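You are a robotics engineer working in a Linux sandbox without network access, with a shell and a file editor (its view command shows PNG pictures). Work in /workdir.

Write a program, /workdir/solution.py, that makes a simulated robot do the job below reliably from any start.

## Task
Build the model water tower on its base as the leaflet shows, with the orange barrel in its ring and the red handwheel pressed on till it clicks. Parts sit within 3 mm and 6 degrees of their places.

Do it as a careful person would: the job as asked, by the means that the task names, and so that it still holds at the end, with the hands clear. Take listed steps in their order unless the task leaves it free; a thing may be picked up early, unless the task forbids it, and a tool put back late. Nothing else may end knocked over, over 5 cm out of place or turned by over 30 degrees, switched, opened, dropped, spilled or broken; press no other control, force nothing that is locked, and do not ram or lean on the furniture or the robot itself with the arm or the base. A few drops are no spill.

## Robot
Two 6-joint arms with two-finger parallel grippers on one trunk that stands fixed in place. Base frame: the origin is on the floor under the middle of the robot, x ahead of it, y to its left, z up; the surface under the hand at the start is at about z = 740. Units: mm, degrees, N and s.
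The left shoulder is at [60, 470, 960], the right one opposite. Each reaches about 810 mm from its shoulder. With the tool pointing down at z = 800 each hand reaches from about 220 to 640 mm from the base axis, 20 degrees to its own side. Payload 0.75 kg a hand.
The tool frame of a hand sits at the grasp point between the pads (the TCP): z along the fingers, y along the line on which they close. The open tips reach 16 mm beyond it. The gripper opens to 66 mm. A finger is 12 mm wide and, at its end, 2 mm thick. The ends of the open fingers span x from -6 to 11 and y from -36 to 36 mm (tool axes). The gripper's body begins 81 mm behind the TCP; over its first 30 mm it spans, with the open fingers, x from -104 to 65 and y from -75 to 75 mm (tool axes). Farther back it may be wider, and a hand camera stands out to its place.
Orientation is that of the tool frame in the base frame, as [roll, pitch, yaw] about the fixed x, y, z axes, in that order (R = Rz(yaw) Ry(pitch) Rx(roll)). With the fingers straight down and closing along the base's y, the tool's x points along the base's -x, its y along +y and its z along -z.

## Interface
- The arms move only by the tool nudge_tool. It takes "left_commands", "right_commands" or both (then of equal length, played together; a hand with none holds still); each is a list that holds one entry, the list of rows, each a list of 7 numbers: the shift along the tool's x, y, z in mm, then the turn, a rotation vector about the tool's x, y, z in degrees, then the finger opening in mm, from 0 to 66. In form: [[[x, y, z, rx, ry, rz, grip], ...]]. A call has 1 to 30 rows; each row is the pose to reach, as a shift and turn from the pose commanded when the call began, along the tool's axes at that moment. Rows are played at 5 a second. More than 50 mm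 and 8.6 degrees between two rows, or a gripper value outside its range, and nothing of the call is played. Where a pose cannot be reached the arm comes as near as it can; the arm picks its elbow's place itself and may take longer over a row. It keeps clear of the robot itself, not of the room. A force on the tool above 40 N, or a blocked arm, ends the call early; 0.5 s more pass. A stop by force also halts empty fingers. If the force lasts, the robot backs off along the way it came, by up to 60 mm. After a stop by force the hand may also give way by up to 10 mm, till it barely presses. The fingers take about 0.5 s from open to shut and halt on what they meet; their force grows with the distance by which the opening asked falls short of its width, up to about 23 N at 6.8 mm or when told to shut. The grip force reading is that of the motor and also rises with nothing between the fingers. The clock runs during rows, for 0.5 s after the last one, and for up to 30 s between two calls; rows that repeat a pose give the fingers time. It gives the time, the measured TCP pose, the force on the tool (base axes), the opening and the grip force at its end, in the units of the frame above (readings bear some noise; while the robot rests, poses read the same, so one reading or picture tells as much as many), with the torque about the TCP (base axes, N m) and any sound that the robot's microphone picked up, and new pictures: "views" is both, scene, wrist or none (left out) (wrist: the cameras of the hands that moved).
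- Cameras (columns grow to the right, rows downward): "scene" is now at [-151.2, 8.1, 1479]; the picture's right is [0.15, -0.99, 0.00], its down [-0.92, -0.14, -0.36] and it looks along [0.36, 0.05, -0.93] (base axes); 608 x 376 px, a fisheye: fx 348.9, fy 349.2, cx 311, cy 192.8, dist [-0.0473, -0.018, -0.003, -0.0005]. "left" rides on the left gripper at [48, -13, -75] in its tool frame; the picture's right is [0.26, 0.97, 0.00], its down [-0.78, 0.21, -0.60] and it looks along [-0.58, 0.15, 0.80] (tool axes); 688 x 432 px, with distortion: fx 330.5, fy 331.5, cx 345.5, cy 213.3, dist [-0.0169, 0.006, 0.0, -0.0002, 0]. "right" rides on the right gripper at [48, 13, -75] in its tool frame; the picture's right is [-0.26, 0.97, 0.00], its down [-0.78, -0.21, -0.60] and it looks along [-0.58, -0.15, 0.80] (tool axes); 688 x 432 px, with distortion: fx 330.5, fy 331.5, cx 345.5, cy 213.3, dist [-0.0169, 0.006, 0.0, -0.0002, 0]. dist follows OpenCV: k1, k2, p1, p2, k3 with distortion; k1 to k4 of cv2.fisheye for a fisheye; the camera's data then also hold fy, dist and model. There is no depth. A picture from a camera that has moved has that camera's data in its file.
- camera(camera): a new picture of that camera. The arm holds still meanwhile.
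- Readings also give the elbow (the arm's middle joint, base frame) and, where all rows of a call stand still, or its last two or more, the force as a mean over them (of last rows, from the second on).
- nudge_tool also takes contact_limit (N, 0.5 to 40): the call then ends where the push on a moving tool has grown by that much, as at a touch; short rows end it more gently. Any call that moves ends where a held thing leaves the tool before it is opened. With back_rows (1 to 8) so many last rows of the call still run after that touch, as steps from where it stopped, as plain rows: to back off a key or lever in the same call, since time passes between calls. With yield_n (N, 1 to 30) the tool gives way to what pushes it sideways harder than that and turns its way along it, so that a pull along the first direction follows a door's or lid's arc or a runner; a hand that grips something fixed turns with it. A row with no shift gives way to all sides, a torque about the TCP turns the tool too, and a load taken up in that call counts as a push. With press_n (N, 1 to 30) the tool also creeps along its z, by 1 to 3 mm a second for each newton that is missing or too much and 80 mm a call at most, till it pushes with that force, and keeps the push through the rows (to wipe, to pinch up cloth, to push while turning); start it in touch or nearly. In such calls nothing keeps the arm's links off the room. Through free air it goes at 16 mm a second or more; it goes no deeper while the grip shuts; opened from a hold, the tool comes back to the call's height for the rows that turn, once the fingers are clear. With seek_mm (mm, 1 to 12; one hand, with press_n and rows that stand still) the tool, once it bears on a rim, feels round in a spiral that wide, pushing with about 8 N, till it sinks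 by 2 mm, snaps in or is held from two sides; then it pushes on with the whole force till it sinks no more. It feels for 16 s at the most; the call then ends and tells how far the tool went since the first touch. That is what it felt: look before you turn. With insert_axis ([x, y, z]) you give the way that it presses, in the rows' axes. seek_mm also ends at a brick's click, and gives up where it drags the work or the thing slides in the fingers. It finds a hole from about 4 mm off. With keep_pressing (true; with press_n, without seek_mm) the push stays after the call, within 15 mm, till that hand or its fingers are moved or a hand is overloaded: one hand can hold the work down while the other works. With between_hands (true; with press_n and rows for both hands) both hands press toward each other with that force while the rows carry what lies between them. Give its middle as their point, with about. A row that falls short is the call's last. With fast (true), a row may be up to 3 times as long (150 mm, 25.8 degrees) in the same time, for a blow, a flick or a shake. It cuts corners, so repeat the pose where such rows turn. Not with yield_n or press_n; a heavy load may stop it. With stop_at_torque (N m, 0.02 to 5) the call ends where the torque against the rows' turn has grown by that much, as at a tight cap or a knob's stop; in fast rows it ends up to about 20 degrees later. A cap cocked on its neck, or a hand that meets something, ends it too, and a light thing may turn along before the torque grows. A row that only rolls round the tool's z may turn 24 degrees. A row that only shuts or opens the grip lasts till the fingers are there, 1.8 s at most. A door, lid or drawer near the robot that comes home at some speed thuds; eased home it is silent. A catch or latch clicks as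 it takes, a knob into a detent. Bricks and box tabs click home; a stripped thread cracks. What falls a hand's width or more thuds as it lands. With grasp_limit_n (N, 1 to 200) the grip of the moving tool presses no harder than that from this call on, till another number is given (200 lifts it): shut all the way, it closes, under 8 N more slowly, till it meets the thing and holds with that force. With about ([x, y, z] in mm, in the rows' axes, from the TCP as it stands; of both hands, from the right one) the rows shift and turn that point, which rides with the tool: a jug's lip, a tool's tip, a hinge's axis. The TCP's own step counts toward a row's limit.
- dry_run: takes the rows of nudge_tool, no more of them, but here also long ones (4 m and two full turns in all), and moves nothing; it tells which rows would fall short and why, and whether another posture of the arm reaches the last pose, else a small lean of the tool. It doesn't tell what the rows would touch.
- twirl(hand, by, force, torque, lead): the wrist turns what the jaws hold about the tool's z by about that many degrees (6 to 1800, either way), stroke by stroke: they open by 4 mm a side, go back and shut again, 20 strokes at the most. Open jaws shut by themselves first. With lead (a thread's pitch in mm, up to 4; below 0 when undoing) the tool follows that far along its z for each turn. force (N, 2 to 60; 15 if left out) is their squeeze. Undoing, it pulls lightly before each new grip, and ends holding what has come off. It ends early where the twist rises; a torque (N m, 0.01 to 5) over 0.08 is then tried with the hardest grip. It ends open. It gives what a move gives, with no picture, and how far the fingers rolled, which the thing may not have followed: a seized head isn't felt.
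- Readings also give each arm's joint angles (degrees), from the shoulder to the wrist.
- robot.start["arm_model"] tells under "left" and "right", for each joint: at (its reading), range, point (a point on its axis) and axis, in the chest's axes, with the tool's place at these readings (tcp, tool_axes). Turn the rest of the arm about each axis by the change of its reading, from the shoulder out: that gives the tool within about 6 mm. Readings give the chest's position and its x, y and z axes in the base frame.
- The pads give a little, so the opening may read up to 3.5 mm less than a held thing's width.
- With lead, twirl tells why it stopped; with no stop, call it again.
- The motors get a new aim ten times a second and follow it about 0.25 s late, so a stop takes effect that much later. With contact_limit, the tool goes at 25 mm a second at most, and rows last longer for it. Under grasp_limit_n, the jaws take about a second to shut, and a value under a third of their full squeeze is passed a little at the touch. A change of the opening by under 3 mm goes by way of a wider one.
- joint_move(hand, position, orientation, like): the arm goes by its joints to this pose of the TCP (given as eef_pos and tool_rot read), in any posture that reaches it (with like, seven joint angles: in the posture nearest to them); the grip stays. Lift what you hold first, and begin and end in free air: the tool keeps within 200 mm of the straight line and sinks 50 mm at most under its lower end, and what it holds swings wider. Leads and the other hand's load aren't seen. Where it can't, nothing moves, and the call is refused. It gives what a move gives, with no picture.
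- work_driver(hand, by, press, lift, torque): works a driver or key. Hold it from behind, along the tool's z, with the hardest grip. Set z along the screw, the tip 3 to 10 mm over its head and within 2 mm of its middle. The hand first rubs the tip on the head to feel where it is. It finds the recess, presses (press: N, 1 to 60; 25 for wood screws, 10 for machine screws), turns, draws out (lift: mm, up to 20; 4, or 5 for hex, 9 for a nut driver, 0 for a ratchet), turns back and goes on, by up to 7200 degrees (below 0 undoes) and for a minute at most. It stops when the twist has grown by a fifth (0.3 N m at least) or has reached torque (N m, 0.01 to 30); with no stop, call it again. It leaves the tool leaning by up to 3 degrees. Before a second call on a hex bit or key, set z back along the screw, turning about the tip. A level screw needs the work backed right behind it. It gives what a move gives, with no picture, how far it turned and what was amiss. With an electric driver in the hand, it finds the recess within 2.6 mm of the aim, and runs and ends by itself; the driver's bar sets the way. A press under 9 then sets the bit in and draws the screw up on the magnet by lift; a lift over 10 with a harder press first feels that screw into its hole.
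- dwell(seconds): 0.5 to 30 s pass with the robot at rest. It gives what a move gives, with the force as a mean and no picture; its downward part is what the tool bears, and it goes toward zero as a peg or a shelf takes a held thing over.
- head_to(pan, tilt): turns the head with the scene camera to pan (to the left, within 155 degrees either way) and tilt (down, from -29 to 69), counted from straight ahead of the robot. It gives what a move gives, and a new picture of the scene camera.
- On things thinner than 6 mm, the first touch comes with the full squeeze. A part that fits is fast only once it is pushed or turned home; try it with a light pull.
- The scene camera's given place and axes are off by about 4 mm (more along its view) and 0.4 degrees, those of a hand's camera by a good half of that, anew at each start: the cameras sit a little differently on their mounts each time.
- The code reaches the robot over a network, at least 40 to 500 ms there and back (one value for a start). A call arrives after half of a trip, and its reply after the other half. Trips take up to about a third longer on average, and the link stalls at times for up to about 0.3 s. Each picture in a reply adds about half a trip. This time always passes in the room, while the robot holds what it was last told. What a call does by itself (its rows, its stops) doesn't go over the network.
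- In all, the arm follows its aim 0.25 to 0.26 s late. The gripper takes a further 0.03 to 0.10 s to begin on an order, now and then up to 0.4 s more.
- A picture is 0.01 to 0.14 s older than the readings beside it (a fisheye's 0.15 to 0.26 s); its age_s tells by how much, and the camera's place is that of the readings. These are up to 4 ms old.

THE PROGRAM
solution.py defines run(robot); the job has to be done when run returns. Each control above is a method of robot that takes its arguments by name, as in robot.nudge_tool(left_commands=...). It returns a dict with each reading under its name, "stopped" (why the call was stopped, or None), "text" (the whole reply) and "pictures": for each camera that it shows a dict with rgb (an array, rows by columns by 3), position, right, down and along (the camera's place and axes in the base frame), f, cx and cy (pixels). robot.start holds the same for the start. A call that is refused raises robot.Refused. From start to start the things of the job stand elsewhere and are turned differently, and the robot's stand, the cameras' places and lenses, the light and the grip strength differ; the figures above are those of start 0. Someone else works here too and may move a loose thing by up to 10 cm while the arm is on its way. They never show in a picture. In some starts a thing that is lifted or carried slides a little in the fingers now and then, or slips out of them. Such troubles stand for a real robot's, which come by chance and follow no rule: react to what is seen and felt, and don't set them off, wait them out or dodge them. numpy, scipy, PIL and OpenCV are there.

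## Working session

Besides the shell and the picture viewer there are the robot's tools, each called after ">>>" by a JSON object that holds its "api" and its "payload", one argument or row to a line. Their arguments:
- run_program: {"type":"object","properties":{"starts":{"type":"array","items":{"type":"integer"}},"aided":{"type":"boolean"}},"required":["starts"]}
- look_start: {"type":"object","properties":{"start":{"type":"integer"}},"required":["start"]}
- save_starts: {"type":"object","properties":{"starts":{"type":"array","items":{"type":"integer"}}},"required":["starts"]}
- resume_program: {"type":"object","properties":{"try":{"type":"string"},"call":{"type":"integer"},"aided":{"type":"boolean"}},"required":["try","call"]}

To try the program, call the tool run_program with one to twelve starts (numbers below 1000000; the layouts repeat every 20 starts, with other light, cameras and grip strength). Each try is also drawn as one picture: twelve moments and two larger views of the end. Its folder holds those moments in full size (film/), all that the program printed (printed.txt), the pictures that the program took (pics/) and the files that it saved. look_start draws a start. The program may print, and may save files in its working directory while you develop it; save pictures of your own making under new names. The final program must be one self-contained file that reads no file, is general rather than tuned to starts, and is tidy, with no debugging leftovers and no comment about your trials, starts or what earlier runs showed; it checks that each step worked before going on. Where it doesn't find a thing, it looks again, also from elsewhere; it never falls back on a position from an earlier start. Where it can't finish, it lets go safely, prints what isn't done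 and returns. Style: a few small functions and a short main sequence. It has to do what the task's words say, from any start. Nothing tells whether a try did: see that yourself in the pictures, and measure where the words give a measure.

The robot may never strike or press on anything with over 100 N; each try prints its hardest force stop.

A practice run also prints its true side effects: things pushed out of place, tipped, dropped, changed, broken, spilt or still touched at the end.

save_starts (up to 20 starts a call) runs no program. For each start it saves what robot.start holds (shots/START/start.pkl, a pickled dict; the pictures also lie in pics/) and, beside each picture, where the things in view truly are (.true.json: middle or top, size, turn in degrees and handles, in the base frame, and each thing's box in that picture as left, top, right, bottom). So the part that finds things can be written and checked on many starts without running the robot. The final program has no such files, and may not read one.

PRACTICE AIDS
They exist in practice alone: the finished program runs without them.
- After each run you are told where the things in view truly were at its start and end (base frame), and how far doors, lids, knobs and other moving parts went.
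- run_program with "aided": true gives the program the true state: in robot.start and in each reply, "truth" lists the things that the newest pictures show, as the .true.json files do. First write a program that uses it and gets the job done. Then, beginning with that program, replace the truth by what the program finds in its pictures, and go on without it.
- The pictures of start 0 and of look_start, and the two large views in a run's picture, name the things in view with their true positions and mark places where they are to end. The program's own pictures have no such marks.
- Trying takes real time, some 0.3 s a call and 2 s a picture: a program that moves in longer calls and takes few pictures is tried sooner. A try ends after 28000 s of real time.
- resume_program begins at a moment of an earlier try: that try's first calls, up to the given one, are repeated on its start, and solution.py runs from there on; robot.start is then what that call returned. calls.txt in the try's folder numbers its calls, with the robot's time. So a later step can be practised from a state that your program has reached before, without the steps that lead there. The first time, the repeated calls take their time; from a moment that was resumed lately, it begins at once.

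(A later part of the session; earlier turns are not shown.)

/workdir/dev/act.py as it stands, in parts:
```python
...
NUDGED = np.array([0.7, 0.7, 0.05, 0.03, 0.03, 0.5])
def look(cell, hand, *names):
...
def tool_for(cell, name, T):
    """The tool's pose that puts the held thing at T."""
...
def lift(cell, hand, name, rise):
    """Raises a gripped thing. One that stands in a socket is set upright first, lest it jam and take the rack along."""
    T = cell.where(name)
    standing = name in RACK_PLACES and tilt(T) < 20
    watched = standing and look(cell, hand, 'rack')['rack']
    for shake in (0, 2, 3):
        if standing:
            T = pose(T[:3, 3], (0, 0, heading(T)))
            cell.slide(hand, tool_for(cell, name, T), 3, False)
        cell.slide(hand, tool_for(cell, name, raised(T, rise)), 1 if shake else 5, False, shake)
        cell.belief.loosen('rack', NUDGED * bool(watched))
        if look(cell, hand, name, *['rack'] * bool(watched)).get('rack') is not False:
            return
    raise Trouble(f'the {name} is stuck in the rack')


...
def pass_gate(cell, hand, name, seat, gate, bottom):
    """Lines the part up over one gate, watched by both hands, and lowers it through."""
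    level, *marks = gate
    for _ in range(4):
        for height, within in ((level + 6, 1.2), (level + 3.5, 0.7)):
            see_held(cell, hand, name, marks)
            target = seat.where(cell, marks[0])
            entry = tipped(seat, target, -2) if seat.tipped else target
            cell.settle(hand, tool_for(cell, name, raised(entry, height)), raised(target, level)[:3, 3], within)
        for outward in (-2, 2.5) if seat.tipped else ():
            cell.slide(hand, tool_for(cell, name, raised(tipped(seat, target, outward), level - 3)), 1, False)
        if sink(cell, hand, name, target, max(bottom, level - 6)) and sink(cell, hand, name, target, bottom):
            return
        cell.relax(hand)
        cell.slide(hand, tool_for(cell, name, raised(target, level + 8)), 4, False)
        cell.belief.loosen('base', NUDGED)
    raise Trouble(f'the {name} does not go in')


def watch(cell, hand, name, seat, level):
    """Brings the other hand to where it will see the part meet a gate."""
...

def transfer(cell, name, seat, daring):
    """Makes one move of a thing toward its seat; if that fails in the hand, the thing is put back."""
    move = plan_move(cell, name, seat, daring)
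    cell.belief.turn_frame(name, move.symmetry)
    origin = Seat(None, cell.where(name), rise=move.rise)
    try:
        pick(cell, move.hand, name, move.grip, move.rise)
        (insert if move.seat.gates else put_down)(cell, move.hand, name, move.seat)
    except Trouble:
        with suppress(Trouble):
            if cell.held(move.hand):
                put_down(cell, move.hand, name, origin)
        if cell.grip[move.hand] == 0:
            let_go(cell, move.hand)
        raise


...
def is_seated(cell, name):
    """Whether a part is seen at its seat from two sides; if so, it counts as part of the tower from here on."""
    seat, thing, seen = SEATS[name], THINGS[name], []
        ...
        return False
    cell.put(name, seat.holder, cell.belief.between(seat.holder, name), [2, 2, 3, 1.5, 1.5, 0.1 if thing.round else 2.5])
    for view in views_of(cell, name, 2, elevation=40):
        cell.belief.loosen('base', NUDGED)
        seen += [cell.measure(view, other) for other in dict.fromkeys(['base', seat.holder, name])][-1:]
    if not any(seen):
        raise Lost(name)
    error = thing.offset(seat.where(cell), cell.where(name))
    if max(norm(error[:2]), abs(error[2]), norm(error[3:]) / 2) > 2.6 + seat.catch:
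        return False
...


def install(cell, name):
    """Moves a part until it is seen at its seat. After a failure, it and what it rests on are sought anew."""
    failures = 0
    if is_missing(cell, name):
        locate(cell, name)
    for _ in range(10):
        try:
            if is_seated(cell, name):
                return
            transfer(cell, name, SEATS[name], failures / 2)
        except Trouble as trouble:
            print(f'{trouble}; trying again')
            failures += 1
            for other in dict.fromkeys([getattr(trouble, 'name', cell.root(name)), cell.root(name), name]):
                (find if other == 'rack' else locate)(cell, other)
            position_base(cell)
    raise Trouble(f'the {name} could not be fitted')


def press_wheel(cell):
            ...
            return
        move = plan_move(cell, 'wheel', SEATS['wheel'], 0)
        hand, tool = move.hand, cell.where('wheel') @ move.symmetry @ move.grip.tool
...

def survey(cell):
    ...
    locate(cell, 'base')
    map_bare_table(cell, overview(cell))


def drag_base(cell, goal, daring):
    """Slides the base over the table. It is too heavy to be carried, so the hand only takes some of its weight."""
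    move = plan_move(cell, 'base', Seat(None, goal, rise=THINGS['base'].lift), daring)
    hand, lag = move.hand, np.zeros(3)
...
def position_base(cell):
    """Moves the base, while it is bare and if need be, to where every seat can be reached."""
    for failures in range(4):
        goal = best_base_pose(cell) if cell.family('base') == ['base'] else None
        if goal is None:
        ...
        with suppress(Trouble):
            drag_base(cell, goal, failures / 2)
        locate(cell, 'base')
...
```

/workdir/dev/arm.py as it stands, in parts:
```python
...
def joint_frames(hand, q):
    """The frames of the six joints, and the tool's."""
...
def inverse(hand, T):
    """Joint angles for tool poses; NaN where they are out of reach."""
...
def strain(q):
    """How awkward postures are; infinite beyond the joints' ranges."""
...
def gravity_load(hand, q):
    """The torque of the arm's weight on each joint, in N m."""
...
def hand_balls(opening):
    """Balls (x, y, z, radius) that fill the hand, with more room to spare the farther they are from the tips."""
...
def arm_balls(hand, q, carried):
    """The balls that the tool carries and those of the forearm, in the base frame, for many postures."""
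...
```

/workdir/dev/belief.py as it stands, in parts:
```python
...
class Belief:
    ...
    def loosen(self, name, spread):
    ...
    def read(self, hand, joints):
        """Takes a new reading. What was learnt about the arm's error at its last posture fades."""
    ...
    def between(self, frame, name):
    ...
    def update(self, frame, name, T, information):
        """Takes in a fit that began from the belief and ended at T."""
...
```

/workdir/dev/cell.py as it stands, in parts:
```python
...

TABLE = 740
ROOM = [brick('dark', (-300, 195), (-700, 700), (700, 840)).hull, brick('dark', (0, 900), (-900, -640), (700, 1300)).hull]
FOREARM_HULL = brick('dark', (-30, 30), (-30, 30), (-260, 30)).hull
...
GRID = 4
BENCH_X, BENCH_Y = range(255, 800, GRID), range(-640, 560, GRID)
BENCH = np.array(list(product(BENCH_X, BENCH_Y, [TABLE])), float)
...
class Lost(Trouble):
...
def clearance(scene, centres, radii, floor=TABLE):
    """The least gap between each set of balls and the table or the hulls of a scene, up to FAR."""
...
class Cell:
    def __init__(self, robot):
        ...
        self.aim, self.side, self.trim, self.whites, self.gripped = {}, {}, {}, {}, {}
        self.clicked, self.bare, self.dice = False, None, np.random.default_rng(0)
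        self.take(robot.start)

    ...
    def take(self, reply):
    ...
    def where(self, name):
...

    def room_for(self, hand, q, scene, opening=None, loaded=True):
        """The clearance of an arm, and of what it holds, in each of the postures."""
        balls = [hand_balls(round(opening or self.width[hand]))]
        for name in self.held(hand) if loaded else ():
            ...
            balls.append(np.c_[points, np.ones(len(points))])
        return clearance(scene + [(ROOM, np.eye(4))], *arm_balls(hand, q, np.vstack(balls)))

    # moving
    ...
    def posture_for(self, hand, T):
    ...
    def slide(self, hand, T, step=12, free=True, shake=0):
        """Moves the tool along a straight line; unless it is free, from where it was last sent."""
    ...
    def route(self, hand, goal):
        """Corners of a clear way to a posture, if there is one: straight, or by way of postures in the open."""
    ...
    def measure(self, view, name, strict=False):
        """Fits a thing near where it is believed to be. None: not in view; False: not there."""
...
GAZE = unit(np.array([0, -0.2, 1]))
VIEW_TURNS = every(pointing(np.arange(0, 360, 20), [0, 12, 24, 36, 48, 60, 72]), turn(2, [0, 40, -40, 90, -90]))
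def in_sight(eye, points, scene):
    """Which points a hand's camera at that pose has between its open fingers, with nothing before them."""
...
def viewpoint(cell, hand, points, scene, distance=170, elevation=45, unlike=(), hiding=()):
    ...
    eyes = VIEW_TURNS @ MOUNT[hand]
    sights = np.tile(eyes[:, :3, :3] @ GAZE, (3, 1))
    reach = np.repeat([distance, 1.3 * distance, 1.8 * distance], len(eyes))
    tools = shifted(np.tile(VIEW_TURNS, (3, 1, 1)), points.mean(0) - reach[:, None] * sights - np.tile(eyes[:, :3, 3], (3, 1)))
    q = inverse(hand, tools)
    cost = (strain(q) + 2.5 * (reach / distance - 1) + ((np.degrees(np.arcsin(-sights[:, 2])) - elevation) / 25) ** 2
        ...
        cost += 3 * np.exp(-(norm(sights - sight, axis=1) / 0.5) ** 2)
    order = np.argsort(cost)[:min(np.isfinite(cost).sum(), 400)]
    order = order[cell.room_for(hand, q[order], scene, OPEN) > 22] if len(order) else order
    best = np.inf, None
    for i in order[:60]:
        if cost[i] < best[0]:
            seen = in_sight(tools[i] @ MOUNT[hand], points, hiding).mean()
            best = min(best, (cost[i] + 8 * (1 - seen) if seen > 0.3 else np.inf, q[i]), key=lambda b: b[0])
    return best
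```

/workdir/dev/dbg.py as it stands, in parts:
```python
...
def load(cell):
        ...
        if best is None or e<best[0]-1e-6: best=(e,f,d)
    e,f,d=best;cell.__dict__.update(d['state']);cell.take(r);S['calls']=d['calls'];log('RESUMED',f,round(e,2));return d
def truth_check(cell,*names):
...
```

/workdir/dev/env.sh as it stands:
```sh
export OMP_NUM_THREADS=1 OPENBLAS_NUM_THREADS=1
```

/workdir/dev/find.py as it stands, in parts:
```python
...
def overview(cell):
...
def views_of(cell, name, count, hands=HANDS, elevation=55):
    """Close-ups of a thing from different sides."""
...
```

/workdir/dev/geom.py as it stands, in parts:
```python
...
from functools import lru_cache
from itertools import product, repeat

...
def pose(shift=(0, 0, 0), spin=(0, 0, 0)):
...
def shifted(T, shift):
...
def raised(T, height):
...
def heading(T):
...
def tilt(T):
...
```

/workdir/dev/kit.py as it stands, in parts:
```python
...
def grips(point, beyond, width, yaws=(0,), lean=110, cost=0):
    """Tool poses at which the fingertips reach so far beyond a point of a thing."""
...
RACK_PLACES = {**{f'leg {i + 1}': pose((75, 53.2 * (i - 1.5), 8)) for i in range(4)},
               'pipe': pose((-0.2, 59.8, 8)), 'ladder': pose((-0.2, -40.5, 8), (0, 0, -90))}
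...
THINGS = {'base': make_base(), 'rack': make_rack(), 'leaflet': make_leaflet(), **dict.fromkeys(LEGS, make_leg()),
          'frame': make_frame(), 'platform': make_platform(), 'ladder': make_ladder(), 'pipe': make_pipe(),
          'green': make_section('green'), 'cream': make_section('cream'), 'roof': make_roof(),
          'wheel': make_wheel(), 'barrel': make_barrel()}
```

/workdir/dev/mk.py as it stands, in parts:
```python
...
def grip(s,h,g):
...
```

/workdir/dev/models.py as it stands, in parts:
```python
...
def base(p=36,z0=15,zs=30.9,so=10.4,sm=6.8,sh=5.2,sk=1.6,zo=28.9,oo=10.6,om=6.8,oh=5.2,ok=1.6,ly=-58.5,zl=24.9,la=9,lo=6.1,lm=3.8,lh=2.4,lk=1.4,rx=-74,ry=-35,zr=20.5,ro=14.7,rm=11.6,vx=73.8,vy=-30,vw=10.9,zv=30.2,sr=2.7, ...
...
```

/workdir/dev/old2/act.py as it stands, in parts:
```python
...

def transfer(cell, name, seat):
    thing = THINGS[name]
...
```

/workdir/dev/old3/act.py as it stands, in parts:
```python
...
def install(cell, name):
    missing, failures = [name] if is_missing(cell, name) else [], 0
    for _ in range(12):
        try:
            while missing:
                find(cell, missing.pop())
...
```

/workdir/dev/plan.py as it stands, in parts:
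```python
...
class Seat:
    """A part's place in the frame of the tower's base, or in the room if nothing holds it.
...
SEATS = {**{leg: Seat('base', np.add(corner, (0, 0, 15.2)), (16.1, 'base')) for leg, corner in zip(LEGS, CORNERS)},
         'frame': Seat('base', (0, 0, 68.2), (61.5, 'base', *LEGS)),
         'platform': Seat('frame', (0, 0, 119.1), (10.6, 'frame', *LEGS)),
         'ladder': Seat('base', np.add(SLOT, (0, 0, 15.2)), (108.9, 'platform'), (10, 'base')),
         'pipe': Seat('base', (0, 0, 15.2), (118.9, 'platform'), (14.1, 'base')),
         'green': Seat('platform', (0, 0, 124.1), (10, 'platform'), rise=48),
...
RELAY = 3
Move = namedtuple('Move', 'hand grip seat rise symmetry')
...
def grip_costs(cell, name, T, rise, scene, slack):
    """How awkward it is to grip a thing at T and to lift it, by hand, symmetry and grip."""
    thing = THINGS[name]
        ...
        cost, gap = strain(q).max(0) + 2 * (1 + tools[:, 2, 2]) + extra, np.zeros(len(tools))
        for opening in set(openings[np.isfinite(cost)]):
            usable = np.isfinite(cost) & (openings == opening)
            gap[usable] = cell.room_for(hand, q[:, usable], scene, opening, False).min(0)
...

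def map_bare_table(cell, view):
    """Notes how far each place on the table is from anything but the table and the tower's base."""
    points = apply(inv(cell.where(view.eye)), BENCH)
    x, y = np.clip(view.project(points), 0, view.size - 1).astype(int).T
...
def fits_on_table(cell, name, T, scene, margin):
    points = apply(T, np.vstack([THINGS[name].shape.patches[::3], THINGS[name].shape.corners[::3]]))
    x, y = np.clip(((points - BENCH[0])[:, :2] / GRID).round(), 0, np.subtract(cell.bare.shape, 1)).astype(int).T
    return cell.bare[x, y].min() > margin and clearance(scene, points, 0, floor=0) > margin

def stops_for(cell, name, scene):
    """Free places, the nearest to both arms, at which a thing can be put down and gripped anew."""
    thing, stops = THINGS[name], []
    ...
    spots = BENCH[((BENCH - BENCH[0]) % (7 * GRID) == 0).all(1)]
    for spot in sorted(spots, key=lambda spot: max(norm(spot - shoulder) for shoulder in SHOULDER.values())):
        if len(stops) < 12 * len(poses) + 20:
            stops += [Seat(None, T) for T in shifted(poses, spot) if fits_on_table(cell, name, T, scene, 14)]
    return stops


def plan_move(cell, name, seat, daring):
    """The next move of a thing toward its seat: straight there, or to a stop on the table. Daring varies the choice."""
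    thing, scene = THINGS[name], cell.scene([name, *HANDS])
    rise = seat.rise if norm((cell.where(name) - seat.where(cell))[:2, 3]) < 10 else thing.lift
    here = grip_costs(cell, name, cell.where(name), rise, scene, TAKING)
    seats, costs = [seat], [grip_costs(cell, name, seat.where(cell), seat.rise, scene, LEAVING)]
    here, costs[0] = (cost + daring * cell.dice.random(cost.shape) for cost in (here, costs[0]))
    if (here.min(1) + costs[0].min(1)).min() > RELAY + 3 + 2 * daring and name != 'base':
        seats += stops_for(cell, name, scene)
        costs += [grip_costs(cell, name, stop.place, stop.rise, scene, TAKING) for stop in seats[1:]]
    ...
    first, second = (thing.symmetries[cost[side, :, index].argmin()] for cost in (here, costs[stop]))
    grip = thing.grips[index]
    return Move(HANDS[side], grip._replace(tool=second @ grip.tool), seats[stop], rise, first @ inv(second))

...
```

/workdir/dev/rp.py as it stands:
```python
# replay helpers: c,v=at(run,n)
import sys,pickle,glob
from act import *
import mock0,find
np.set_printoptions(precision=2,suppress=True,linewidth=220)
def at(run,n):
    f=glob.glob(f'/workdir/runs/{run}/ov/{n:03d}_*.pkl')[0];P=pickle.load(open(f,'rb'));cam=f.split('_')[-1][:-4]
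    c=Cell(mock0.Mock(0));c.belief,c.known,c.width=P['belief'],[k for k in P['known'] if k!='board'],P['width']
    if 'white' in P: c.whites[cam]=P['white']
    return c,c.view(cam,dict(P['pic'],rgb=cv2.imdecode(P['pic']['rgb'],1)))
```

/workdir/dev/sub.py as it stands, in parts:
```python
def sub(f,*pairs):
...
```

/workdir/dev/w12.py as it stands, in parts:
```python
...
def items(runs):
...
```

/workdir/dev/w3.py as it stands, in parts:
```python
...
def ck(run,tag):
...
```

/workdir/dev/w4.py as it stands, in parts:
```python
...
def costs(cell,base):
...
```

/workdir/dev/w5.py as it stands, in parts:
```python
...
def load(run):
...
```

```bash
cd /workdir/dev; . ./env.sh; cat > w13.py <<'E'
from rp import *
import act,cell as C
c,v=at('023_start50',387);hand,name='left','ladder';seat=SEATS[name]
print('base',c.where('base')[:3,3],heading(c.where('base')))
c.belief.read(hand,c.posture_for(hand,tool_for(c,name,raised(seat.where(c),19)))-c.belief.value['left joints'])
vp=C.viewpoint
def spy(cell,h,points,scene,distance,elevation,unlike,hiding):
    r=vp(cell,h,points,scene,distance,elevation,unlike,hiding);print('viewpoint',r, None if r[1] is None else cell.route(h,r[1]) is not None)
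    eyes = VIEW_TURNS @ MOUNT[h]
    for k in(1,1.3,1.8,2.4):
        sights=eyes[:, :3, :3] @ GAZE;tools=shifted(VIEW_TURNS,points.mean(0)-k*distance*sights-eyes[:,:3,3]);q=inverse(h,tools);ok=np.isfinite(strain(q));room=cell.room_for(h,q[ok],scene,OPEN)
        seen=np.array([in_sight(t@MOUNT[h],points,hiding).mean() for t in tools[ok][room>22]])
        print(k,'reachable',ok.sum(),'room',(room>22).sum(),'seen>.3',(seen>.3).sum(),'>.7',(seen>.7).sum())
    raise SystemExit
act.viewpoint=spy
watch(c,hand,name,seat,10)
E
python w13.py
```

```text
base [435.46 -59.97 738.22] -116.02960856758261
viewpoint (inf, None) None
1 reachable 335 room 0 seen>.3 0 >.7 0
1.3 reachable 312 room 1 seen>.3 1 >.7 1
1.8 reachable 277 room 53 seen>.3 31 >.7 25
2.4 reachable 209 room 101 seen>.3 60 >.7 51
```

```bash
cd /workdir/dev; . ./env.sh; cat > gs.py <<'E'
# per part: matches of the watcher / own camera at the gates and in is_seated
import sys,glob,re,collections
R=collections.defaultdict(list)
for f in sorted(glob.glob(f'/workdir/runs/{sys.argv[1]}_*/log.txt')):
    g=None;run=f.split('/')[-2][9:];lg=False
    for l in open(f):
        m=re.search(r'pass_gate (\w+) (.*?) (\[([\d.]+).*\]|\d)',l)
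        if m: g=(m[1],m[2],m[4] or '')
        if 'let_go' in l and g: g=('seat',g[1],'')
        if re.search('CHECKPOINT|transfer|find |carry',l): g=None
        m=re.search(r'see (\d+)_(\w+) (.*?) (True|False|None) m([\d.]+) n(\d+)',l)
        if m and g and m[3]==g[1]: R[(g[1][:3],g[2],'seat' if g[0]=='seat' else 'own' if m[2]==g[0] else 'watch')].append((float(m[5]),f'{run}:{m[1]}'))
import numpy as np
for k,a in sorted(R.items()):
    v=np.array([x[0] for x in a]);print(*k,len(v),'med',np.median(v).round(2),[f'{n}={m}' for m,n in sorted(a) if m<.43][:9])
E
python gs.py 023
```

```text
bar  seat 12 med 0.75 []
bar 5.5 own 13 med 0.64 ['48:693=0.35']
bar 5.5 watch 13 med 0.75 ['50:660=0.0', '50:664=0.0', '48:692=0.4']
cre  seat 14 med 0.68 []
cre 7 own 15 med 0.65 ['45:564=0.21', '45:564=0.25']
cre 7 watch 15 med 0.63 []
fra  own 16 med 0.6 []
fra  seat 16 med 0.55 []
fra  watch 16 med 0.55 ['53:316=0.37', '53:319=0.39']
gre  seat 14 med 0.57 []
gre 10 own 14 med 0.62 []
gre 10 watch 14 med 0.55 []
lad  seat 14 med 0.56 ['50:415=0.33']
lad 10 own 18 med 0.38 ['47:393=0.29', '47:393=0.29', '47:389=0.33', '47:389=0.33', '49:628=0.34', '53:421=0.34', '53:421=0.35', '53:424=0.37', '49:628=0.38']
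lad 10 watch 18 med 0.52 ['50:399=0.0', '50:402=0.0']
lad 108.9 own 18 med 0.46 ['53:406=0.22', '47:373=0.33', '53:406=0.34', '47:373=0.35', '49:612=0.35', '53:409=0.36', '47:370=0.4', '49:609=0.4', '49:612=0.4']
lad 108.9 watch 18 med 0.51 ['45:407=0.36', '45:407=0.36', '53:405=0.36', '45:403=0.37', '53:405=0.38', '47:372=0.39', '47:372=0.39', '47:369=0.41', '53:408=0.41']
pip  seat 22 med 0.62 ['53:550=0.05', '53:599=0.05', '53:649=0.07', '48:472=0.38', '53:499=0.4']
pip 118.9 own 24 med 0.75 []
pip 118.9 watch 24 med 0.78 []
pip 14.1 own 30 med 0.66 []
pip 14.1 watch 30 med 0.7 []
pla  own 16 med 0.56 []
pla  seat 14 med 0.57 []
pla  watch 16 med 0.48 ['53:354=0.37', '44:324=0.4', '53:351=0.4', '48:335=0.41']
roo  seat 14 med 0.69 []
roo 7 own 14 med 0.64 []
roo 7 watch 14 med 0.72 []
whe  seat 12 med 0.74 []
whe 8.8 own 16 med 0.62 []
whe 8.8 watch 16 med 0.5 ['45:641=0.4', '53:833=0.4', '45:637=0.42']
```

```bash
cd /workdir/runs; awk '$1>=636 && $1<=712' 023_start49/log.txt | grep -vE "travel|relax|restart|base True" | cut -c1-150 | head -64
```

```text
 640.9 #288     watch left leg 4 16.1
 646.7 #289     pass_gate left leg 4 [16.1 base] 2
 646.7 #291      see 290_right leg 4 True m0.76 n217 d[-0.  -0.2  0.1 -0.2  0.5 -0.3] sd[2.9 1.4 0.9 0.9 1.8 1. ] 
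 646.7 #291      see 291_left leg 4 True m0.48 n112 d[ 0.   0.1  0.   0.1 -0.4  0.2] sd[0.5 0.3 0.3 0.2 0.3 0.5] 
 648.8 #292      slide left by [ -0.3   0.5 -16.6] miss [-0.3 -0.1  1.5] [ 0.1 -0.2  0. ] F[-2.5  2.7  0.7] w8.8
 648.8 #294      see 293_right leg 4 True m0.74 n249 d[-0.4 -0.3 -2.5 -0.4  0.3 -0.2] sd[2.9 1.4 0.8 0.8 1.8 0.9] 
 648.8 #294      see 294_left leg 4 True m0.48 n113 d[ 0.4 -0.   0.3  0.3 -0.1  0.2] sd[0.5 0.3 0.3 0.2 0.3 0.5] 
 650.4 #295      slide left by [ 0.9 -0.2 -1.3] miss [-0.5 -0.6  0.3] [0.1 0.3 0.1] F[-8.7  7.9 -0.2] w8.8
 651.3 #296      slide left by [ 0.5  0.6 -0.3] miss [-0.6  0.6 -4.1] [0.1 0.2 0.1] F[ 9.7 -8.2 -1.3] w8.8
 652.1 #297      slide left by [ 0.6 -0.6  4.1] miss [-0.7  0.9 -2.5] [0.2 0.1 0. ] F[-1.7  0.8 -2.9] w8.8
 653.0 #298      slide left by [ 0.7 -0.9  2.5] miss [0.  0.6 0.9] [-0.1 -0.  -0.1] F[-4.4  4.   0.5] w8.8
 653.0 #298      sink left leg 4 10.1
 654.8 #299       slide left by [ -0.   -0.6 -12.4] miss [1.4 0.8 4.1] [-0.1  0.2  0.3] F[ 2.4 -0.5  4.4] w8.8
 656.6 #300       slide left by [-1.4 -0.8 -7.1] miss [ 1.9 -0.8  6.9] [-0.5  0.1  0.5] F[ 3.8 -2.   8.3] w8.8
 658.5 #301       slide left by [-1.9  0.8 -9.9] miss [ 1.7 -2.   9.2] [-0.6  0.2  0.6] F[ 1.4 -0.9  7.3] w8.8
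 660.5 #302       slide left by [ -1.7   2.  -12.2] miss [ 1.9 -3.1 11.9] [-0.9 -0.   0.7] F[ 3.3 -2.6 10.1] w8.8
 662.8 #304      slide left by [-1.6  3.2 13. ] miss [ 1.   0.1 -3.4] [0.3 0.1 0.4] F[-0.2  0.4 -3.8] w8.8
 662.8 #306      see 305_right leg 4 True m0.72 n236 d[-5.5 -1.3  1.8 -0.8  3.5  0.2] sd[2.9 1.4 0.8 0.9 1.8 0.9] 
 662.8 #306      see 306_left leg 4 True m0.51 n120 d[ 0.6  0.1  0.   0.  -0.4  0.3] sd[0.5 0.3 0.3 0.2 0.3 0.5] 
 664.7 #307      slide left by [-1.4  0.6 -0.9] miss [-0.3 -2.  -2.3] [ 0.2  0.  -0.1] F[ 9.1 -7.9 -1.7] w8.8
 665.5 #308      slide left by [0.3 2.  2.3] miss [ 0.6 -0.1 -0.6] [ 0.1  0.  -0.1] F[10.1 -7.9 -2.1] w8.8
 665.5 #310      see 309_right leg 4 True m0.73 n253 d[-0.   0.3  0.3  0.2  0.2 -0.1] sd[2.9 1.4 0.8 0.8 1.8 0.9] 
 665.5 #310      see 310_left leg 4 True m0.41 n121 d[-0.  -0.  -0.1 -0.  -0.2  0.2] sd[0.5 0.3 0.3 0.2 0.3 0.5] 
 667.2 #311      slide left by [-0.4  0.  -2.1] miss [0.5 0.3 0.8] [ 0.1 -0.2  0.1] F[ 8.8 -7.3 -1.9] w8.8
 668.0 #312      slide left by [-0.5 -0.3 -0.8] miss [ 0.1 -0.7  2.3] [-0.4 -0.1  0. ] F[-2.1  1.6  1.3] w8.8
 669.0 #313      slide left by [-0.1  0.7 -2.3] miss [-0.  -0.3  1.8] [-0.   0.1 -0.2] F[-2.5  2.5 -0.6] w8.8
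 669.9 #314      slide left by [ 0.   0.3 -1.8] miss [ 1.7  0.5 -0.7] [ 0.1 -0.   0.3] F[10.1 -7.1 -1.3] w8.8
 669.9 #314      sink left leg 4 10.1
 671.3 #315       slide left by [ -1.7  -0.5 -10.8] miss [ 1.6 -0.1  6.9] [-0.1 -0.2  0.2] F[ 1.1 -0.8  5.1] w8.8
 673.2 #316       slide left by [-1.6  0.1 -9.9] miss [ 1.1 -1.5  8.8] [-0.5  0.1  0.7] F[-1.8  1.4  5.7] w8.8
 675.1 #317       slide left by [ -1.1   1.5 -11.8] miss [ 1.4 -2.5 11.4] [-0.8 -0.1  0.6] F[1.5 0.  8.5] w8.8
 676.9 #318       slide left by [ -1.4   2.5 -14.4] miss [ 1.5 -2.9 14.2] [-0.9 -0.1  0.7] F[-1.3  0.5  9.6] w8.8
 679.0 #320      slide left by [-1.1  2.9 10.6] miss [-1.2 -0.7 -3.2] [-0.   0.2 -0.1] F[-0.1 -0.6 -3.5] w8.8
 679.0 #322      see 321_right leg 4 True m0.72 n249 d[-3.6 -0.   0.6 -0.1  2.4 -0.3] sd[2.9 1.4 0.8 0.9 1.8 0.9] 
 679.0 #322      see 322_left leg 4 True m0.58 n125 d[ 0.1  0.  -0.1  0.  -0.1  0.3] sd[0.5 0.3 0.3 0.2 0.3 0.5] 
 680.7 #323      slide left by [1.  0.7 0.4] miss [-0.5 -1.2 -0.6] [ 0.2 -0.  -0.3] F[ 8.9 -7.1 -0.6] w8.8
 680.7 #325      see 324_right leg 4 True m0.74 n257 d[ 0.2  0.5  0.5 -0.   0.1 -0.4] sd[2.9 1.4 0.8 0.8 1.8 0.9] 
 680.7 #325      see 325_left leg 4 True m0.56 n125 d[-0.2 -0.2 -0.2 -0.  -0.1  0.5] sd[0.4 0.2 0.3 0.2 0.3 0.5] 
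 682.4 #326      slide left by [ 0.6  1.1 -2. ] miss [-0.1  0.4  0.5] [ 0.1  0.1 -0.1] F[ 7.5 -6.  -1.2] w8.8
 683.3 #327      slide left by [ 0.1 -0.4 -0.5] miss [0.6 0.6 0.9] [0.  0.  0.1] F[ 3.9 -2.7 -1.9] w8.8
 684.2 #328      slide left by [-0.6 -0.6 -0.9] miss [ 0.5 -0.1  0.1] [-0.3 -0.1  0.1] F[ 2.  -1.   1.5] w8.8
 685.2 #329      slide left by [-0.5  0.1 -0.1] miss [ 0.3  0.3 -0.2] [-0.1  0.   0.3] F[-7.4  5.6  1. ] w8.8
 685.2 #329      sink left leg 4 10.1
 686.7 #330       slide left by [ -0.3  -0.3 -11.3] miss [ 0.4 -0.5  6.5] [-0.4 -0.4 -0.1] F[ 1.5 -0.2  5.2] w8.8
 688.6 #331       slide left by [-0.4  0.5 -9.5] miss [ 0.7 -1.8  9.2] [-0.5 -0.1  0.2] F[-3.4  4.3  6.4] w8.8
 690.4 #332       slide left by [ -0.7   1.8 -12.2] miss [ 0.8 -2.8 12. ] [-0.8 -0.3  0.1] F[ 3.  -0.3  9.5] w8.8
 692.3 #333       slide left by [ -0.8   2.8 -15. ] miss [ 0.7 -3.9 14.8] [-1.2 -0.4  0.1] F[ 4.4 -2.3 11.4] w8.8
 694.4 #335      slide left by [-0.6  3.7 10.1] miss [-1.2  0.2 -4.2] [ 0.1  0.3 -0.3] F[-1.4  0.3 -2.9] w8.8
 694.4 #337      see 336_right leg 4 True m0.73 n237 d[-5.   0.   0.1  0.1  3.4 -0.3] sd[2.9 1.4 0.8 0.8 1.8 0.9] 
 694.4 #337      see 337_left leg 4 True m0.57 n127 d[ 0.3  0.1 -0.1  0.1 -0.3  0.3] sd[0.5 0.3 0.3 0.2 0.3 0.5] 
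 696.2 #338      slide left by [1.2 0.4 1.8] miss [-0.2 -1.  -0.7] [ 0.4 -0.  -0.5] F[ 9.1 -7.2 -2.1] w8.8
 696.2 #340      see 339_right leg 4 True m0.73 n249 d[-0.2  0.   0.3 -0.1  0.2 -0.2] sd[2.9 1.4 0.7 0.8 1.8 0.9] 
 696.2 #340      see 340_left leg 4 True m0.56 n127 d[ 0.1  0.1 -0.1  0.1 -0.1  0.2] sd[0.4 0.2 0.3 0.2 0.3 0.5] 
 697.9 #341      slide left by [-0.2  1.1 -2.2] miss [ 0.2  0.8 -1.6] [-0.   0.1  0.1] F[ 9.9 -6.6 -2.3] w8.8
 698.8 #342      slide left by [-0.2 -0.8  1.6] miss [ 0.1  1.2 -0.6] [-0.   0.3  0.4] F[-0.6  1.3 -3.3] w8.8
 699.6 #343      slide left by [-0.1 -1.2  0.6] miss [0.7 0.6 0.8] [ 0.  -0.3 -0.1] F[-2.1  1.3  0.5] w8.8
 700.5 #344      slide left by [-0.7 -0.6 -0.8] miss [0.2 0.2 0.7] [ 0.  -0.2 -0.1] F[-4.9  4.3  0.6] w8.8
 700.5 #344      sink left leg 4 10.1
 702.2 #345       slide left by [ -0.2  -0.2 -12.2] miss [-0.1 -0.5  6. ] [-0.3 -0.2  0. ] F[-0.8  2.6  4.8] w8.8
 704.0 #346       slide left by [ 0.1  0.5 -9. ] miss [ 1.3 -1.5  8.3] [-0.8  0.2  0.8] F[-0.1  2.7  7.1] w8.8
 705.9 #347       slide left by [ -1.3   1.5 -11.3] miss [ 1.  -3.3 11.1] [-1.1  0.2  0.9] F[-0.6  2.   8.8] w8.8
 707.8 #348       slide left by [ -1.    3.3 -14.1] miss [ 0.8 -4.3 13.9] [-1.1  0.1  0.6] F[-0.1  0.9  9.3] w8.8
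 709.9 #350      slide left by [-0.4  4.4 11. ] miss [-0.5 -0.7 -3. ] [-0.   0.5  0.1] F[-0.6 -0.2 -2.5] w8.8
 709.9 #350      !! Trouble the leg 4 does not go in
```

```bash
cd /workdir/dev; . ./env.sh; python ov.py 023_start49 2 640 339f 340f 339l 340l
```

```text
(no output)
```

View /workdir/dev/v/a.png

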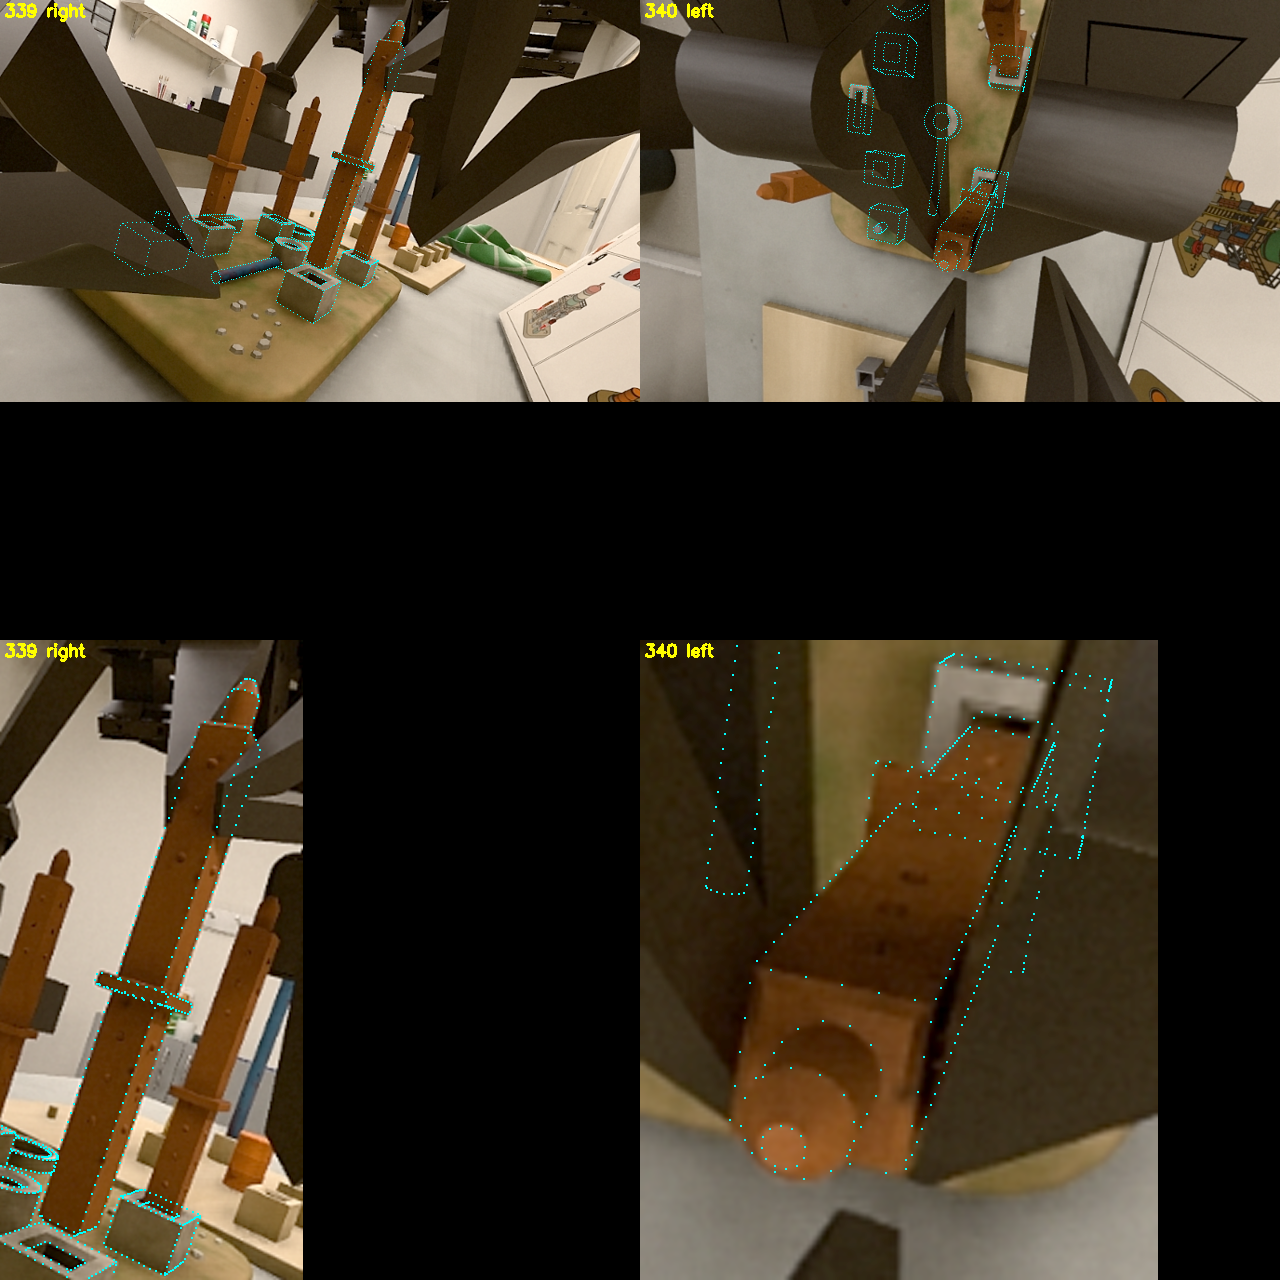

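```bash
cd /workdir/dev; . ./env.sh; cat w5.py; cat > w14.py <<'E'
from w5 import *
from act import *
D=[d for r in sorted(glob.glob('/workdir/runs/023_*')) for d in load(r.split('/')[-1])]
def jac(h,q):
    F=joint_frames(h,q);p=F[-1][:3,3]
    return np.array([np.r_[np.cross(F[j][:3,a],p-F[j][:3,3])/1000,F[j][:3,a]] for j,(a,_) in enumerate(LINKS)])
X=np.array([jac(d['hand'],d['q'])@d['W'] for d in D]);E=np.array([d['q']-d['cs'][-1] for d in D]);G=np.array([gravity_load(d['hand'],d['q']) for d in D])
ok=abs(E).max(1)<6
for j in range(6):
    A=np.c_[X[ok,j],G[ok,j],np.ones(ok.sum())];c=np.linalg.lstsq(A,E[ok,j],rcond=None)[0];print(j,c.round(3),'res',(E[ok,j]-A@c).std().round(3),'sd',E[ok,j].std().round(3),X[ok,j].std().round(3))
E
python w14.py
```

```text
import pickle,glob,sys
from rp import *
def load(run):
    J=[];f=open(f'/workdir/runs/{run}/joints.pkl','rb')
    while True:
        try: J.append(pickle.load(f))
        except EOFError: return J
if __name__=='__main__':
  for run in sys.argv[1:]:
    for j in load(run):
        if 'base' in j['held']:
            q,c,h=j['q'],j['cs'][-1],j['hand'];m,w=friction_band(h,q);F=joint_frames(h,q);tip=F[6][:3,3];C=forward(h,c+m)
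            arm=np.array([np.cross(F[k][:3,ax],tip-F[k][:3,3])[2]*-1e-3 for k,(ax,_) in enumerate(LINKS)])
            print(run[4:],j['n'],j['stack'][-3][:7],len(j['cs']),'tip',tip.round(0),'cmd-tip',(C[:3,3]-tip).round(0),'off',(q-c-m).round(1),'arm2 %.2f'%arm[1],'F',j['W'][:3])
0 [ 0.13  0.   -0.01] res 0.196 sd 0.21 0.574
1 [0.29 0.01 1.04] res 0.975 sd 1.1 1.764
2 [0.25 0.01 0.25] res 0.376 sd 0.542 1.568
3 [0.27 0.67 0.01] res 0.258 sd 0.323 0.194
4 [0.   0.35 0.07] res 0.33 sd 0.342 0.954
5 [ 3.27  0.   -0.01] res 0.344 sd 0.365 0.037
```

```bash
cd /workdir/dev; . ./env.sh; python w4.py 4 7 9 11 13 > /tmp/before.txt; cat > e10.py <<'E'
from sub import sub
sub('geom.py',('from itertools import product, repeat','from itertools import islice, product, repeat'))
sub('cell.py',
("""        self.clicked, self.bare, self.dice = False, None, np.random.default_rng(0)
""","""        self.clicked, self.tried, self.bare = False, [], np.zeros((len(BENCH_X), len(BENCH_Y)))
"""),
("""    def room_for(self, hand, q, scene, opening=None, loaded=True):
        \"\"\"The clearance of an arm, and of what it holds, in each of the postures.\"\"\"
""","""    def bare_around(self, points):
        \"\"\"How far the table is bare around the places under the points.\"\"\"
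        cells = np.clip(((points - BENCH[0])[..., :2] / GRID).round(), 0, np.subtract(self.bare.shape, 1)).astype(int)
        return self.bare[cells[..., 0], cells[..., 1]]

    def room_for(self, hand, q, scene, opening=None, loaded=True):
        \"\"\"The clearance of an arm, and of what it holds, in each of the postures.\"\"\"
"""),
("""        return clearance(scene + [(ROOM, np.eye(4))], *arm_balls(hand, q, np.vstack(balls)))
""","""        centres, radii = arm_balls(hand, q, np.vstack(balls))
        over_clutter = (radii > 12) & (self.bare_around(centres) < radii)
        return clearance(scene + [(ROOM, np.eye(4))], centres, radii, TABLE + CLUTTER * over_clutter)
"""),
("TABLE = 740\n","TABLE, CLUTTER = 740, 16\n"),
("""    sights = np.tile(eyes[:, :3, :3] @ GAZE, (3, 1))
    reach = np.repeat([distance, 1.3 * distance, 1.8 * distance], len(eyes))
    tools = shifted(np.tile(VIEW_TURNS, (3, 1, 1)), points.mean(0) - reach[:, None] * sights - np.tile(eyes[:, :3, 3], (3, 1)))
""","""    sights = np.tile(eyes[:, :3, :3] @ GAZE, (4, 1))
    reach = distance * np.repeat([1, 1.3, 1.7, 2.2], len(eyes))
    tools = shifted(np.tile(VIEW_TURNS, (4, 1, 1)), points.mean(0) - reach[:, None] * sights - np.tile(eyes[:, :3, 3], (4, 1)))
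"""),
("""    order = np.argsort(cost)[:min(np.isfinite(cost).sum(), 400)]
    order = order[cell.room_for(hand, q[order], scene, OPEN) > 22] if len(order) else order
    best = np.inf, None
    for i in order[:60]:
        if cost[i] < best[0]:
            seen = in_sight(tools[i] @ MOUNT[hand], points, hiding).mean()
            best = min(best, (cost[i] + 8 * (1 - seen) if seen > 0.3 else np.inf, q[i]), key=lambda b: b[0])
    return best
""","""    order, best = np.argsort(cost)[:np.isfinite(cost).sum()], (np.inf, None)
    batches = (order[first:first + 150] for first in range(0, len(order), 150))
    roomy = (i for batch in batches for i in batch[cell.room_for(hand, q[batch], scene, OPEN) > 22])
    for i in islice(roomy, 150):
        if cost[i] >= best[0]:
            break
        seen = in_sight(tools[i] @ MOUNT[hand], points, hiding).mean()
        if seen > 0.3 and cost[i] + 8 * (1 - seen) < best[0]:
            best = cost[i] + 8 * (1 - seen), q[i]
    return best
"""))
sub('plan.py',
('''"""How awkward it is to grip a thing at T and to lift it, by hand, symmetry and grip."""''',
 '''"""How awkward it is to grip a thing at T and to lift it, by hand, symmetry and grip. What was tried is shunned."""'''),
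("""        for opening in set(openings[np.isfinite(cost)]):
""","""        for tried in (tool for by, tool in cell.tried if by == hand):
            cost += 0.75 * np.exp(-(((tools - tried) * [1.6, 1.6, 1.6, 0.025]) ** 2).sum((1, 2)))
        for opening in set(openings[np.isfinite(cost)]):
"""),
("""def map_bare_table(cell, view):
    \"\"\"Notes how far each place on the table is from anything but the table and the tower's base.\"\"\"
""","""def map_bare_table(cell):
    \"\"\"Notes how far each place on the table is from anything but the table and the tower's base.\"\"\"
    view = overview(cell)
"""),
("""    x, y = np.clip(((points - BENCH[0])[:, :2] / GRID).round(), 0, np.subtract(cell.bare.shape, 1)).astype(int).T
    return cell.bare[x, y].min() > margin and""","""    return cell.bare_around(points).min() > margin and"""),
('''"""Free places, the nearest to both arms, at which a thing can be put down and gripped anew."""''',
 '''"""Free places, handy for both arms or for one, at which a thing can be put down and gripped anew."""'''),
("""    for spot in sorted(spots, key=lambda spot: max(norm(spot - shoulder) for shoulder in SHOULDER.values())):
        if len(stops) < 12 * len(poses) + 20:
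            stops += [Seat(None, T) for T in shifted(poses, spot) if fits_on_table(cell, name, T, scene, 14)]
""","""    for hands in (HANDS, ['left'], ['right']):
        handy = sorted(spots, key=lambda spot: max(abs(norm(spot - SHOULDER[hand]) - 450) for hand in hands))
        free = (T for spot in handy for T in shifted(poses, spot) if fits_on_table(cell, name, T, scene, 14))
        stops += [Seat(None, T) for T in islice(free, 3 * len(poses) + 20)]
"""),
("""def plan_move(cell, name, seat, daring):
    \"\"\"The next move of a thing toward its seat: straight there, or to a stop on the table. Daring varies the choice.\"\"\"""",
"""def plan_move(cell, name, seat):
    \"\"\"The next move of a thing toward its seat: straight there, or to a stop on the table.\"\"\""""),
("[:2, 3]) < 10 else thing.lift","[:2, 3]) < 30 else thing.lift"),
("""    here, costs[0] = (cost + daring * cell.dice.random(cost.shape) for cost in (here, costs[0]))
    if (here.min(1) + costs[0].min(1)).min() > RELAY + 3 + 2 * daring and name != 'base':
""","""    if (here.min(1) + costs[0].min(1)).min() > RELAY + 3 and name != 'base':
        map_bare_table(cell)
"""),
("""    grip = thing.grips[index]
    return Move(HANDS[side], grip""","""    hand, grip = HANDS[side], thing.grips[index]
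    cell.tried += [(hand, cell.where(name) @ first @ grip.tool), (hand, seats[stop].where(cell) @ second @ grip.tool)]
    return Move(hand, grip"""))
sub('act.py',
("""Raises a gripped thing. One that stands in a socket is set upright first, lest it jam and take the rack along.\"\"\"
    T = cell.where(name)
    standing = name in RACK_PLACES and tilt(T) < 20
    watched = standing and look(cell, hand, 'rack')['rack']
    for shake in (0, 2, 3):
        if standing:
            T = pose(T[:3, 3], (0, 0, heading(T)))
            cell.slide(hand, tool_for(cell, name, T), 3, False)
        cell.slide(hand, tool_for(cell, name, raised(T, rise)), 1 if shake else 5, False, shake)
""","""Raises a gripped thing. One that stands in the rack is set upright first, lest it jam and take the rack along.\"\"\"
    T = cell.where(name)
    racked = name in RACK_PLACES and norm((cell.belief.between('rack', name) - RACK_PLACES[name])[:3, 3]) < 10
    watched = racked and look(cell, hand, 'rack')['rack']
    for shake in (0, 2, 3):
        if racked:
            T = pose(T[:3, 3], (0, 0, heading(T)))
            cell.slide(hand, tool_for(cell, name, T), 3, False)
        lifted = T @ pose((0, 0, rise)) if name in RACK_PLACES and tilt(T) < 20 else raised(T, rise)
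        cell.slide(hand, tool_for(cell, name, lifted), 1 if shake else 5, False, shake)
"""),
("def transfer(cell, name, seat, daring):","def transfer(cell, name, seat):"),
("plan_move(cell, name, seat, daring)","plan_move(cell, name, seat)"),
("""    for view in views_of(cell, name, 2, elevation=40):
        cell.belief.loosen('base', NUDGED)
        seen += [cell.measure(view, other) for other in dict.fromkeys(['base', seat.holder, name])][-1:]
    if not any(seen):
        raise Lost(name)
""","""    for view in views_of(cell, name, 4, elevation=40):
        cell.belief.loosen('base', NUDGED)
        seen += [cell.measure(view, other) for other in dict.fromkeys(['base', seat.holder, name])][-1:]
        if seen.count(True) - seen.count(False) == 2:
            break
    else:
        raise Lost(name)
"""),
("""    failures = 0
    if is_missing""","""    cell.tried.clear()
    if is_missing"""),
("    for _ in range(10):\n        try:\n            if is_seated","    for _ in range(12):\n        try:\n            if is_seated"),
("transfer(cell, name, SEATS[name], failures / 2)","transfer(cell, name, SEATS[name])"),
("            failures += 1\n",""),
("""                (find if other == 'rack' else locate)(cell, other)
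""","""                (find if other == 'rack' else locate)(cell, other)
            map_bare_table(cell)
"""),
("plan_move(cell, 'wheel', SEATS['wheel'], 0)","plan_move(cell, 'wheel', SEATS['wheel'])"),
("map_bare_table(cell, overview(cell))","map_bare_table(cell)"),
("def drag_base(cell, goal, daring):","def drag_base(cell, goal):"),
("rise=THINGS['base'].lift), daring)","rise=THINGS['base'].lift))"),
("for failures in range(4):\n        goal","for _ in range(4):\n        goal"),
("drag_base(cell, goal, failures / 2)","drag_base(cell, goal)"))
sub('dbg.py',("cell.__dict__.update(d['state']);cell.take(r)","cell.__dict__.update(d['state']);cell.tried=[];cell.take(r)"))
E
python e10.py; python w4.py 4 7 9 11 13 > /tmp/after.txt; cat /tmp/before.txt /tmp/after.txt; python w13.py; python - <<'E'
from act import *
print(np.unique(hand_balls(30)[:,2:].round(1),axis=0).tolist())
E
```

```text
4 [499.   3.] -8 le1.0 le0.6 le2.7 le0.9 fr1.7 pl1.1 la<13|0.1+1.0> pi1.9 gr1.1 cr1.2 ro1.3 wh<inf|0.4+inf> ba1.2
7 [543.  -9.] -87 le1.0 le3.1 le2.4 le<inf|0.1+1.0> fr2.1 pl1.7 la2.6 pi2.4 gr1.6 cr1.4 ro1.3 wh<inf|0.7+0.7> ba1.2
9 [501. -28.] -72 le0.6 le1.0 le1.7 le2.3 fr1.3 pl0.7 la<10|0.1+0.8> pi2.0 gr0.9 cr1.1 ro0.9 wh1.9 ba1.2
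11 [547. -51.] -175 le<inf|0.4+1.1> le<inf|0.3+0.4> le1.4 le3.8 fr1.5 pl<inf|0.3+0.5> la2.5 pi2.9 gr1.0 cr1.1 ro1.1 wh1.9 ba<inf|0.8+inf>
13 [340. -26.] -180 le0.3 le0.6 le0.3 le0.3 fr0.7 pl0.4 la0.9 pi1.2 gr0.5 cr0.6 ro0.5 wh<inf|0.7+inf> ba3.7
4 [499.   3.] -8 le1.0 le0.6 le2.7 le0.9 fr1.7 pl1.1 la<13|0.1+1.0> pi1.9 gr1.1 cr1.2 ro1.3 wh<inf|0.4+inf> ba1.2
7 [543.  -9.] -87 le1.0 le3.1 le2.4 le<inf|0.1+1.0> fr2.1 pl1.7 la2.6 pi2.4 gr1.6 cr1.4 ro1.3 wh<inf|0.7+0.7> ba1.2
9 [501. -28.] -72 le0.6 le1.0 le1.7 le2.3 fr1.3 pl0.7 la<10|0.1+0.8> pi2.0 gr0.9 cr1.1 ro0.9 wh1.9 ba1.2
11 [547. -51.] -175 le<inf|0.4+1.1> le<inf|0.3+0.4> le1.4 le3.8 fr1.5 pl<inf|0.3+0.5> la2.5 pi2.9 gr1.0 cr1.1 ro1.1 wh1.9 ba<inf|0.8+inf>
13 [340. -26.] -180 le0.3 le0.6 le0.3 le0.3 fr0.7 pl0.4 la0.9 pi1.2 gr0.5 cr0.6 ro0.5 wh<inf|0.7+inf> ba3.9
base [435.46 -59.97 738.22] -116.02960856758261
viewpoint (np.float64(3.8312141863904534), array([ 22.68,  52.83,  58.45,  41.46,  94.3 , -83.88])) True
1 reachable 335 room 0 seen>.3 0 >.7 0
1.3 reachable 312 room 1 seen>.3 1 >.7 1
1.8 reachable 277 room 48 seen>.3 27 >.7 23
2.4 reachable 209 room 99 seen>.3 58 >.7 50
[[-195.0, 32.0], [-165.5, 32.0], [-136.0, 32.0], [-130.0, 32.0], [-96.0, 22.0], [-82.0, 25.0], [-72.0, 15.6], [-52.0, 14.9], [-35.0, 11.8], [-22.0, 9.1], [-12.0, 7.0], [-4.0, 5.4], [2.5, 4.0], [7.5, 3.0], [11.5, 2.2], [14.7, 1.5]]
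```

```bash
cd /workdir/dev; . ./env.sh; cat > w11.py <<'E'
from w3 import *
import plan
plan.map_bare_table=lambda c:None
for run,tag,name in(('023_start51','frame','platform'),('023_start44','roof','wheel'),('023_start47','roof','wheel')):
    c=ck(run,tag);c.tried=[]
    for k in range(4):
        t=time.time()
        try: m=plan_move(c,name,SEATS[name])
        except Trouble as e: print(e);break
        T=m.seat.where(c);tool=T@m.grip.tool
        print(run,name,m.hand,'lean',round(180-tilt(m.grip.tool)),'yaw',round(heading(tool)),'seat' if m.seat.holder else 'STOP',T[:3,3].round(),round(heading(T)),round(time.time()-t,1))
E
python w11.py
```

```text
023_start51 platform right lean 20 yaw 45 STOP [ 367. -522.  740.] 0 15.1
023_start51 platform right lean 20 yaw 60 STOP [ 591. -562.  740.] 180 15.0
023_start51 platform right lean 20 yaw 0 STOP [ 588. -551.  740.] 30 14.3
023_start51 platform right lean 30 yaw -105 STOP [ 591. -562.  740.] 180 14.4
023_start44 wheel left lean 40 yaw 120 STOP [ 340. -136.  740.] 0 7.4
023_start44 wheel left lean 40 yaw 120 STOP [ 340. -136.  740.] 0 7.2
023_start44 wheel left lean 40 yaw 120 STOP [ 340. -136.  740.] 0 7.4
023_start44 wheel left lean 40 yaw 120 STOP [ 340. -136.  740.] 0 7.0
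023_start47 wheel left lean 0 yaw 0 STOP [340.  32. 740.] 0 8.0
023_start47 wheel left lean 0 yaw 0 STOP [340.  60. 740.] 0 8.5
023_start47 wheel left lean 0 yaw 0 STOP [340.  32. 740.] 0 8.3
023_start47 wheel left lean 0 yaw 0 STOP [340.  60. 740.] 0 8.2
```

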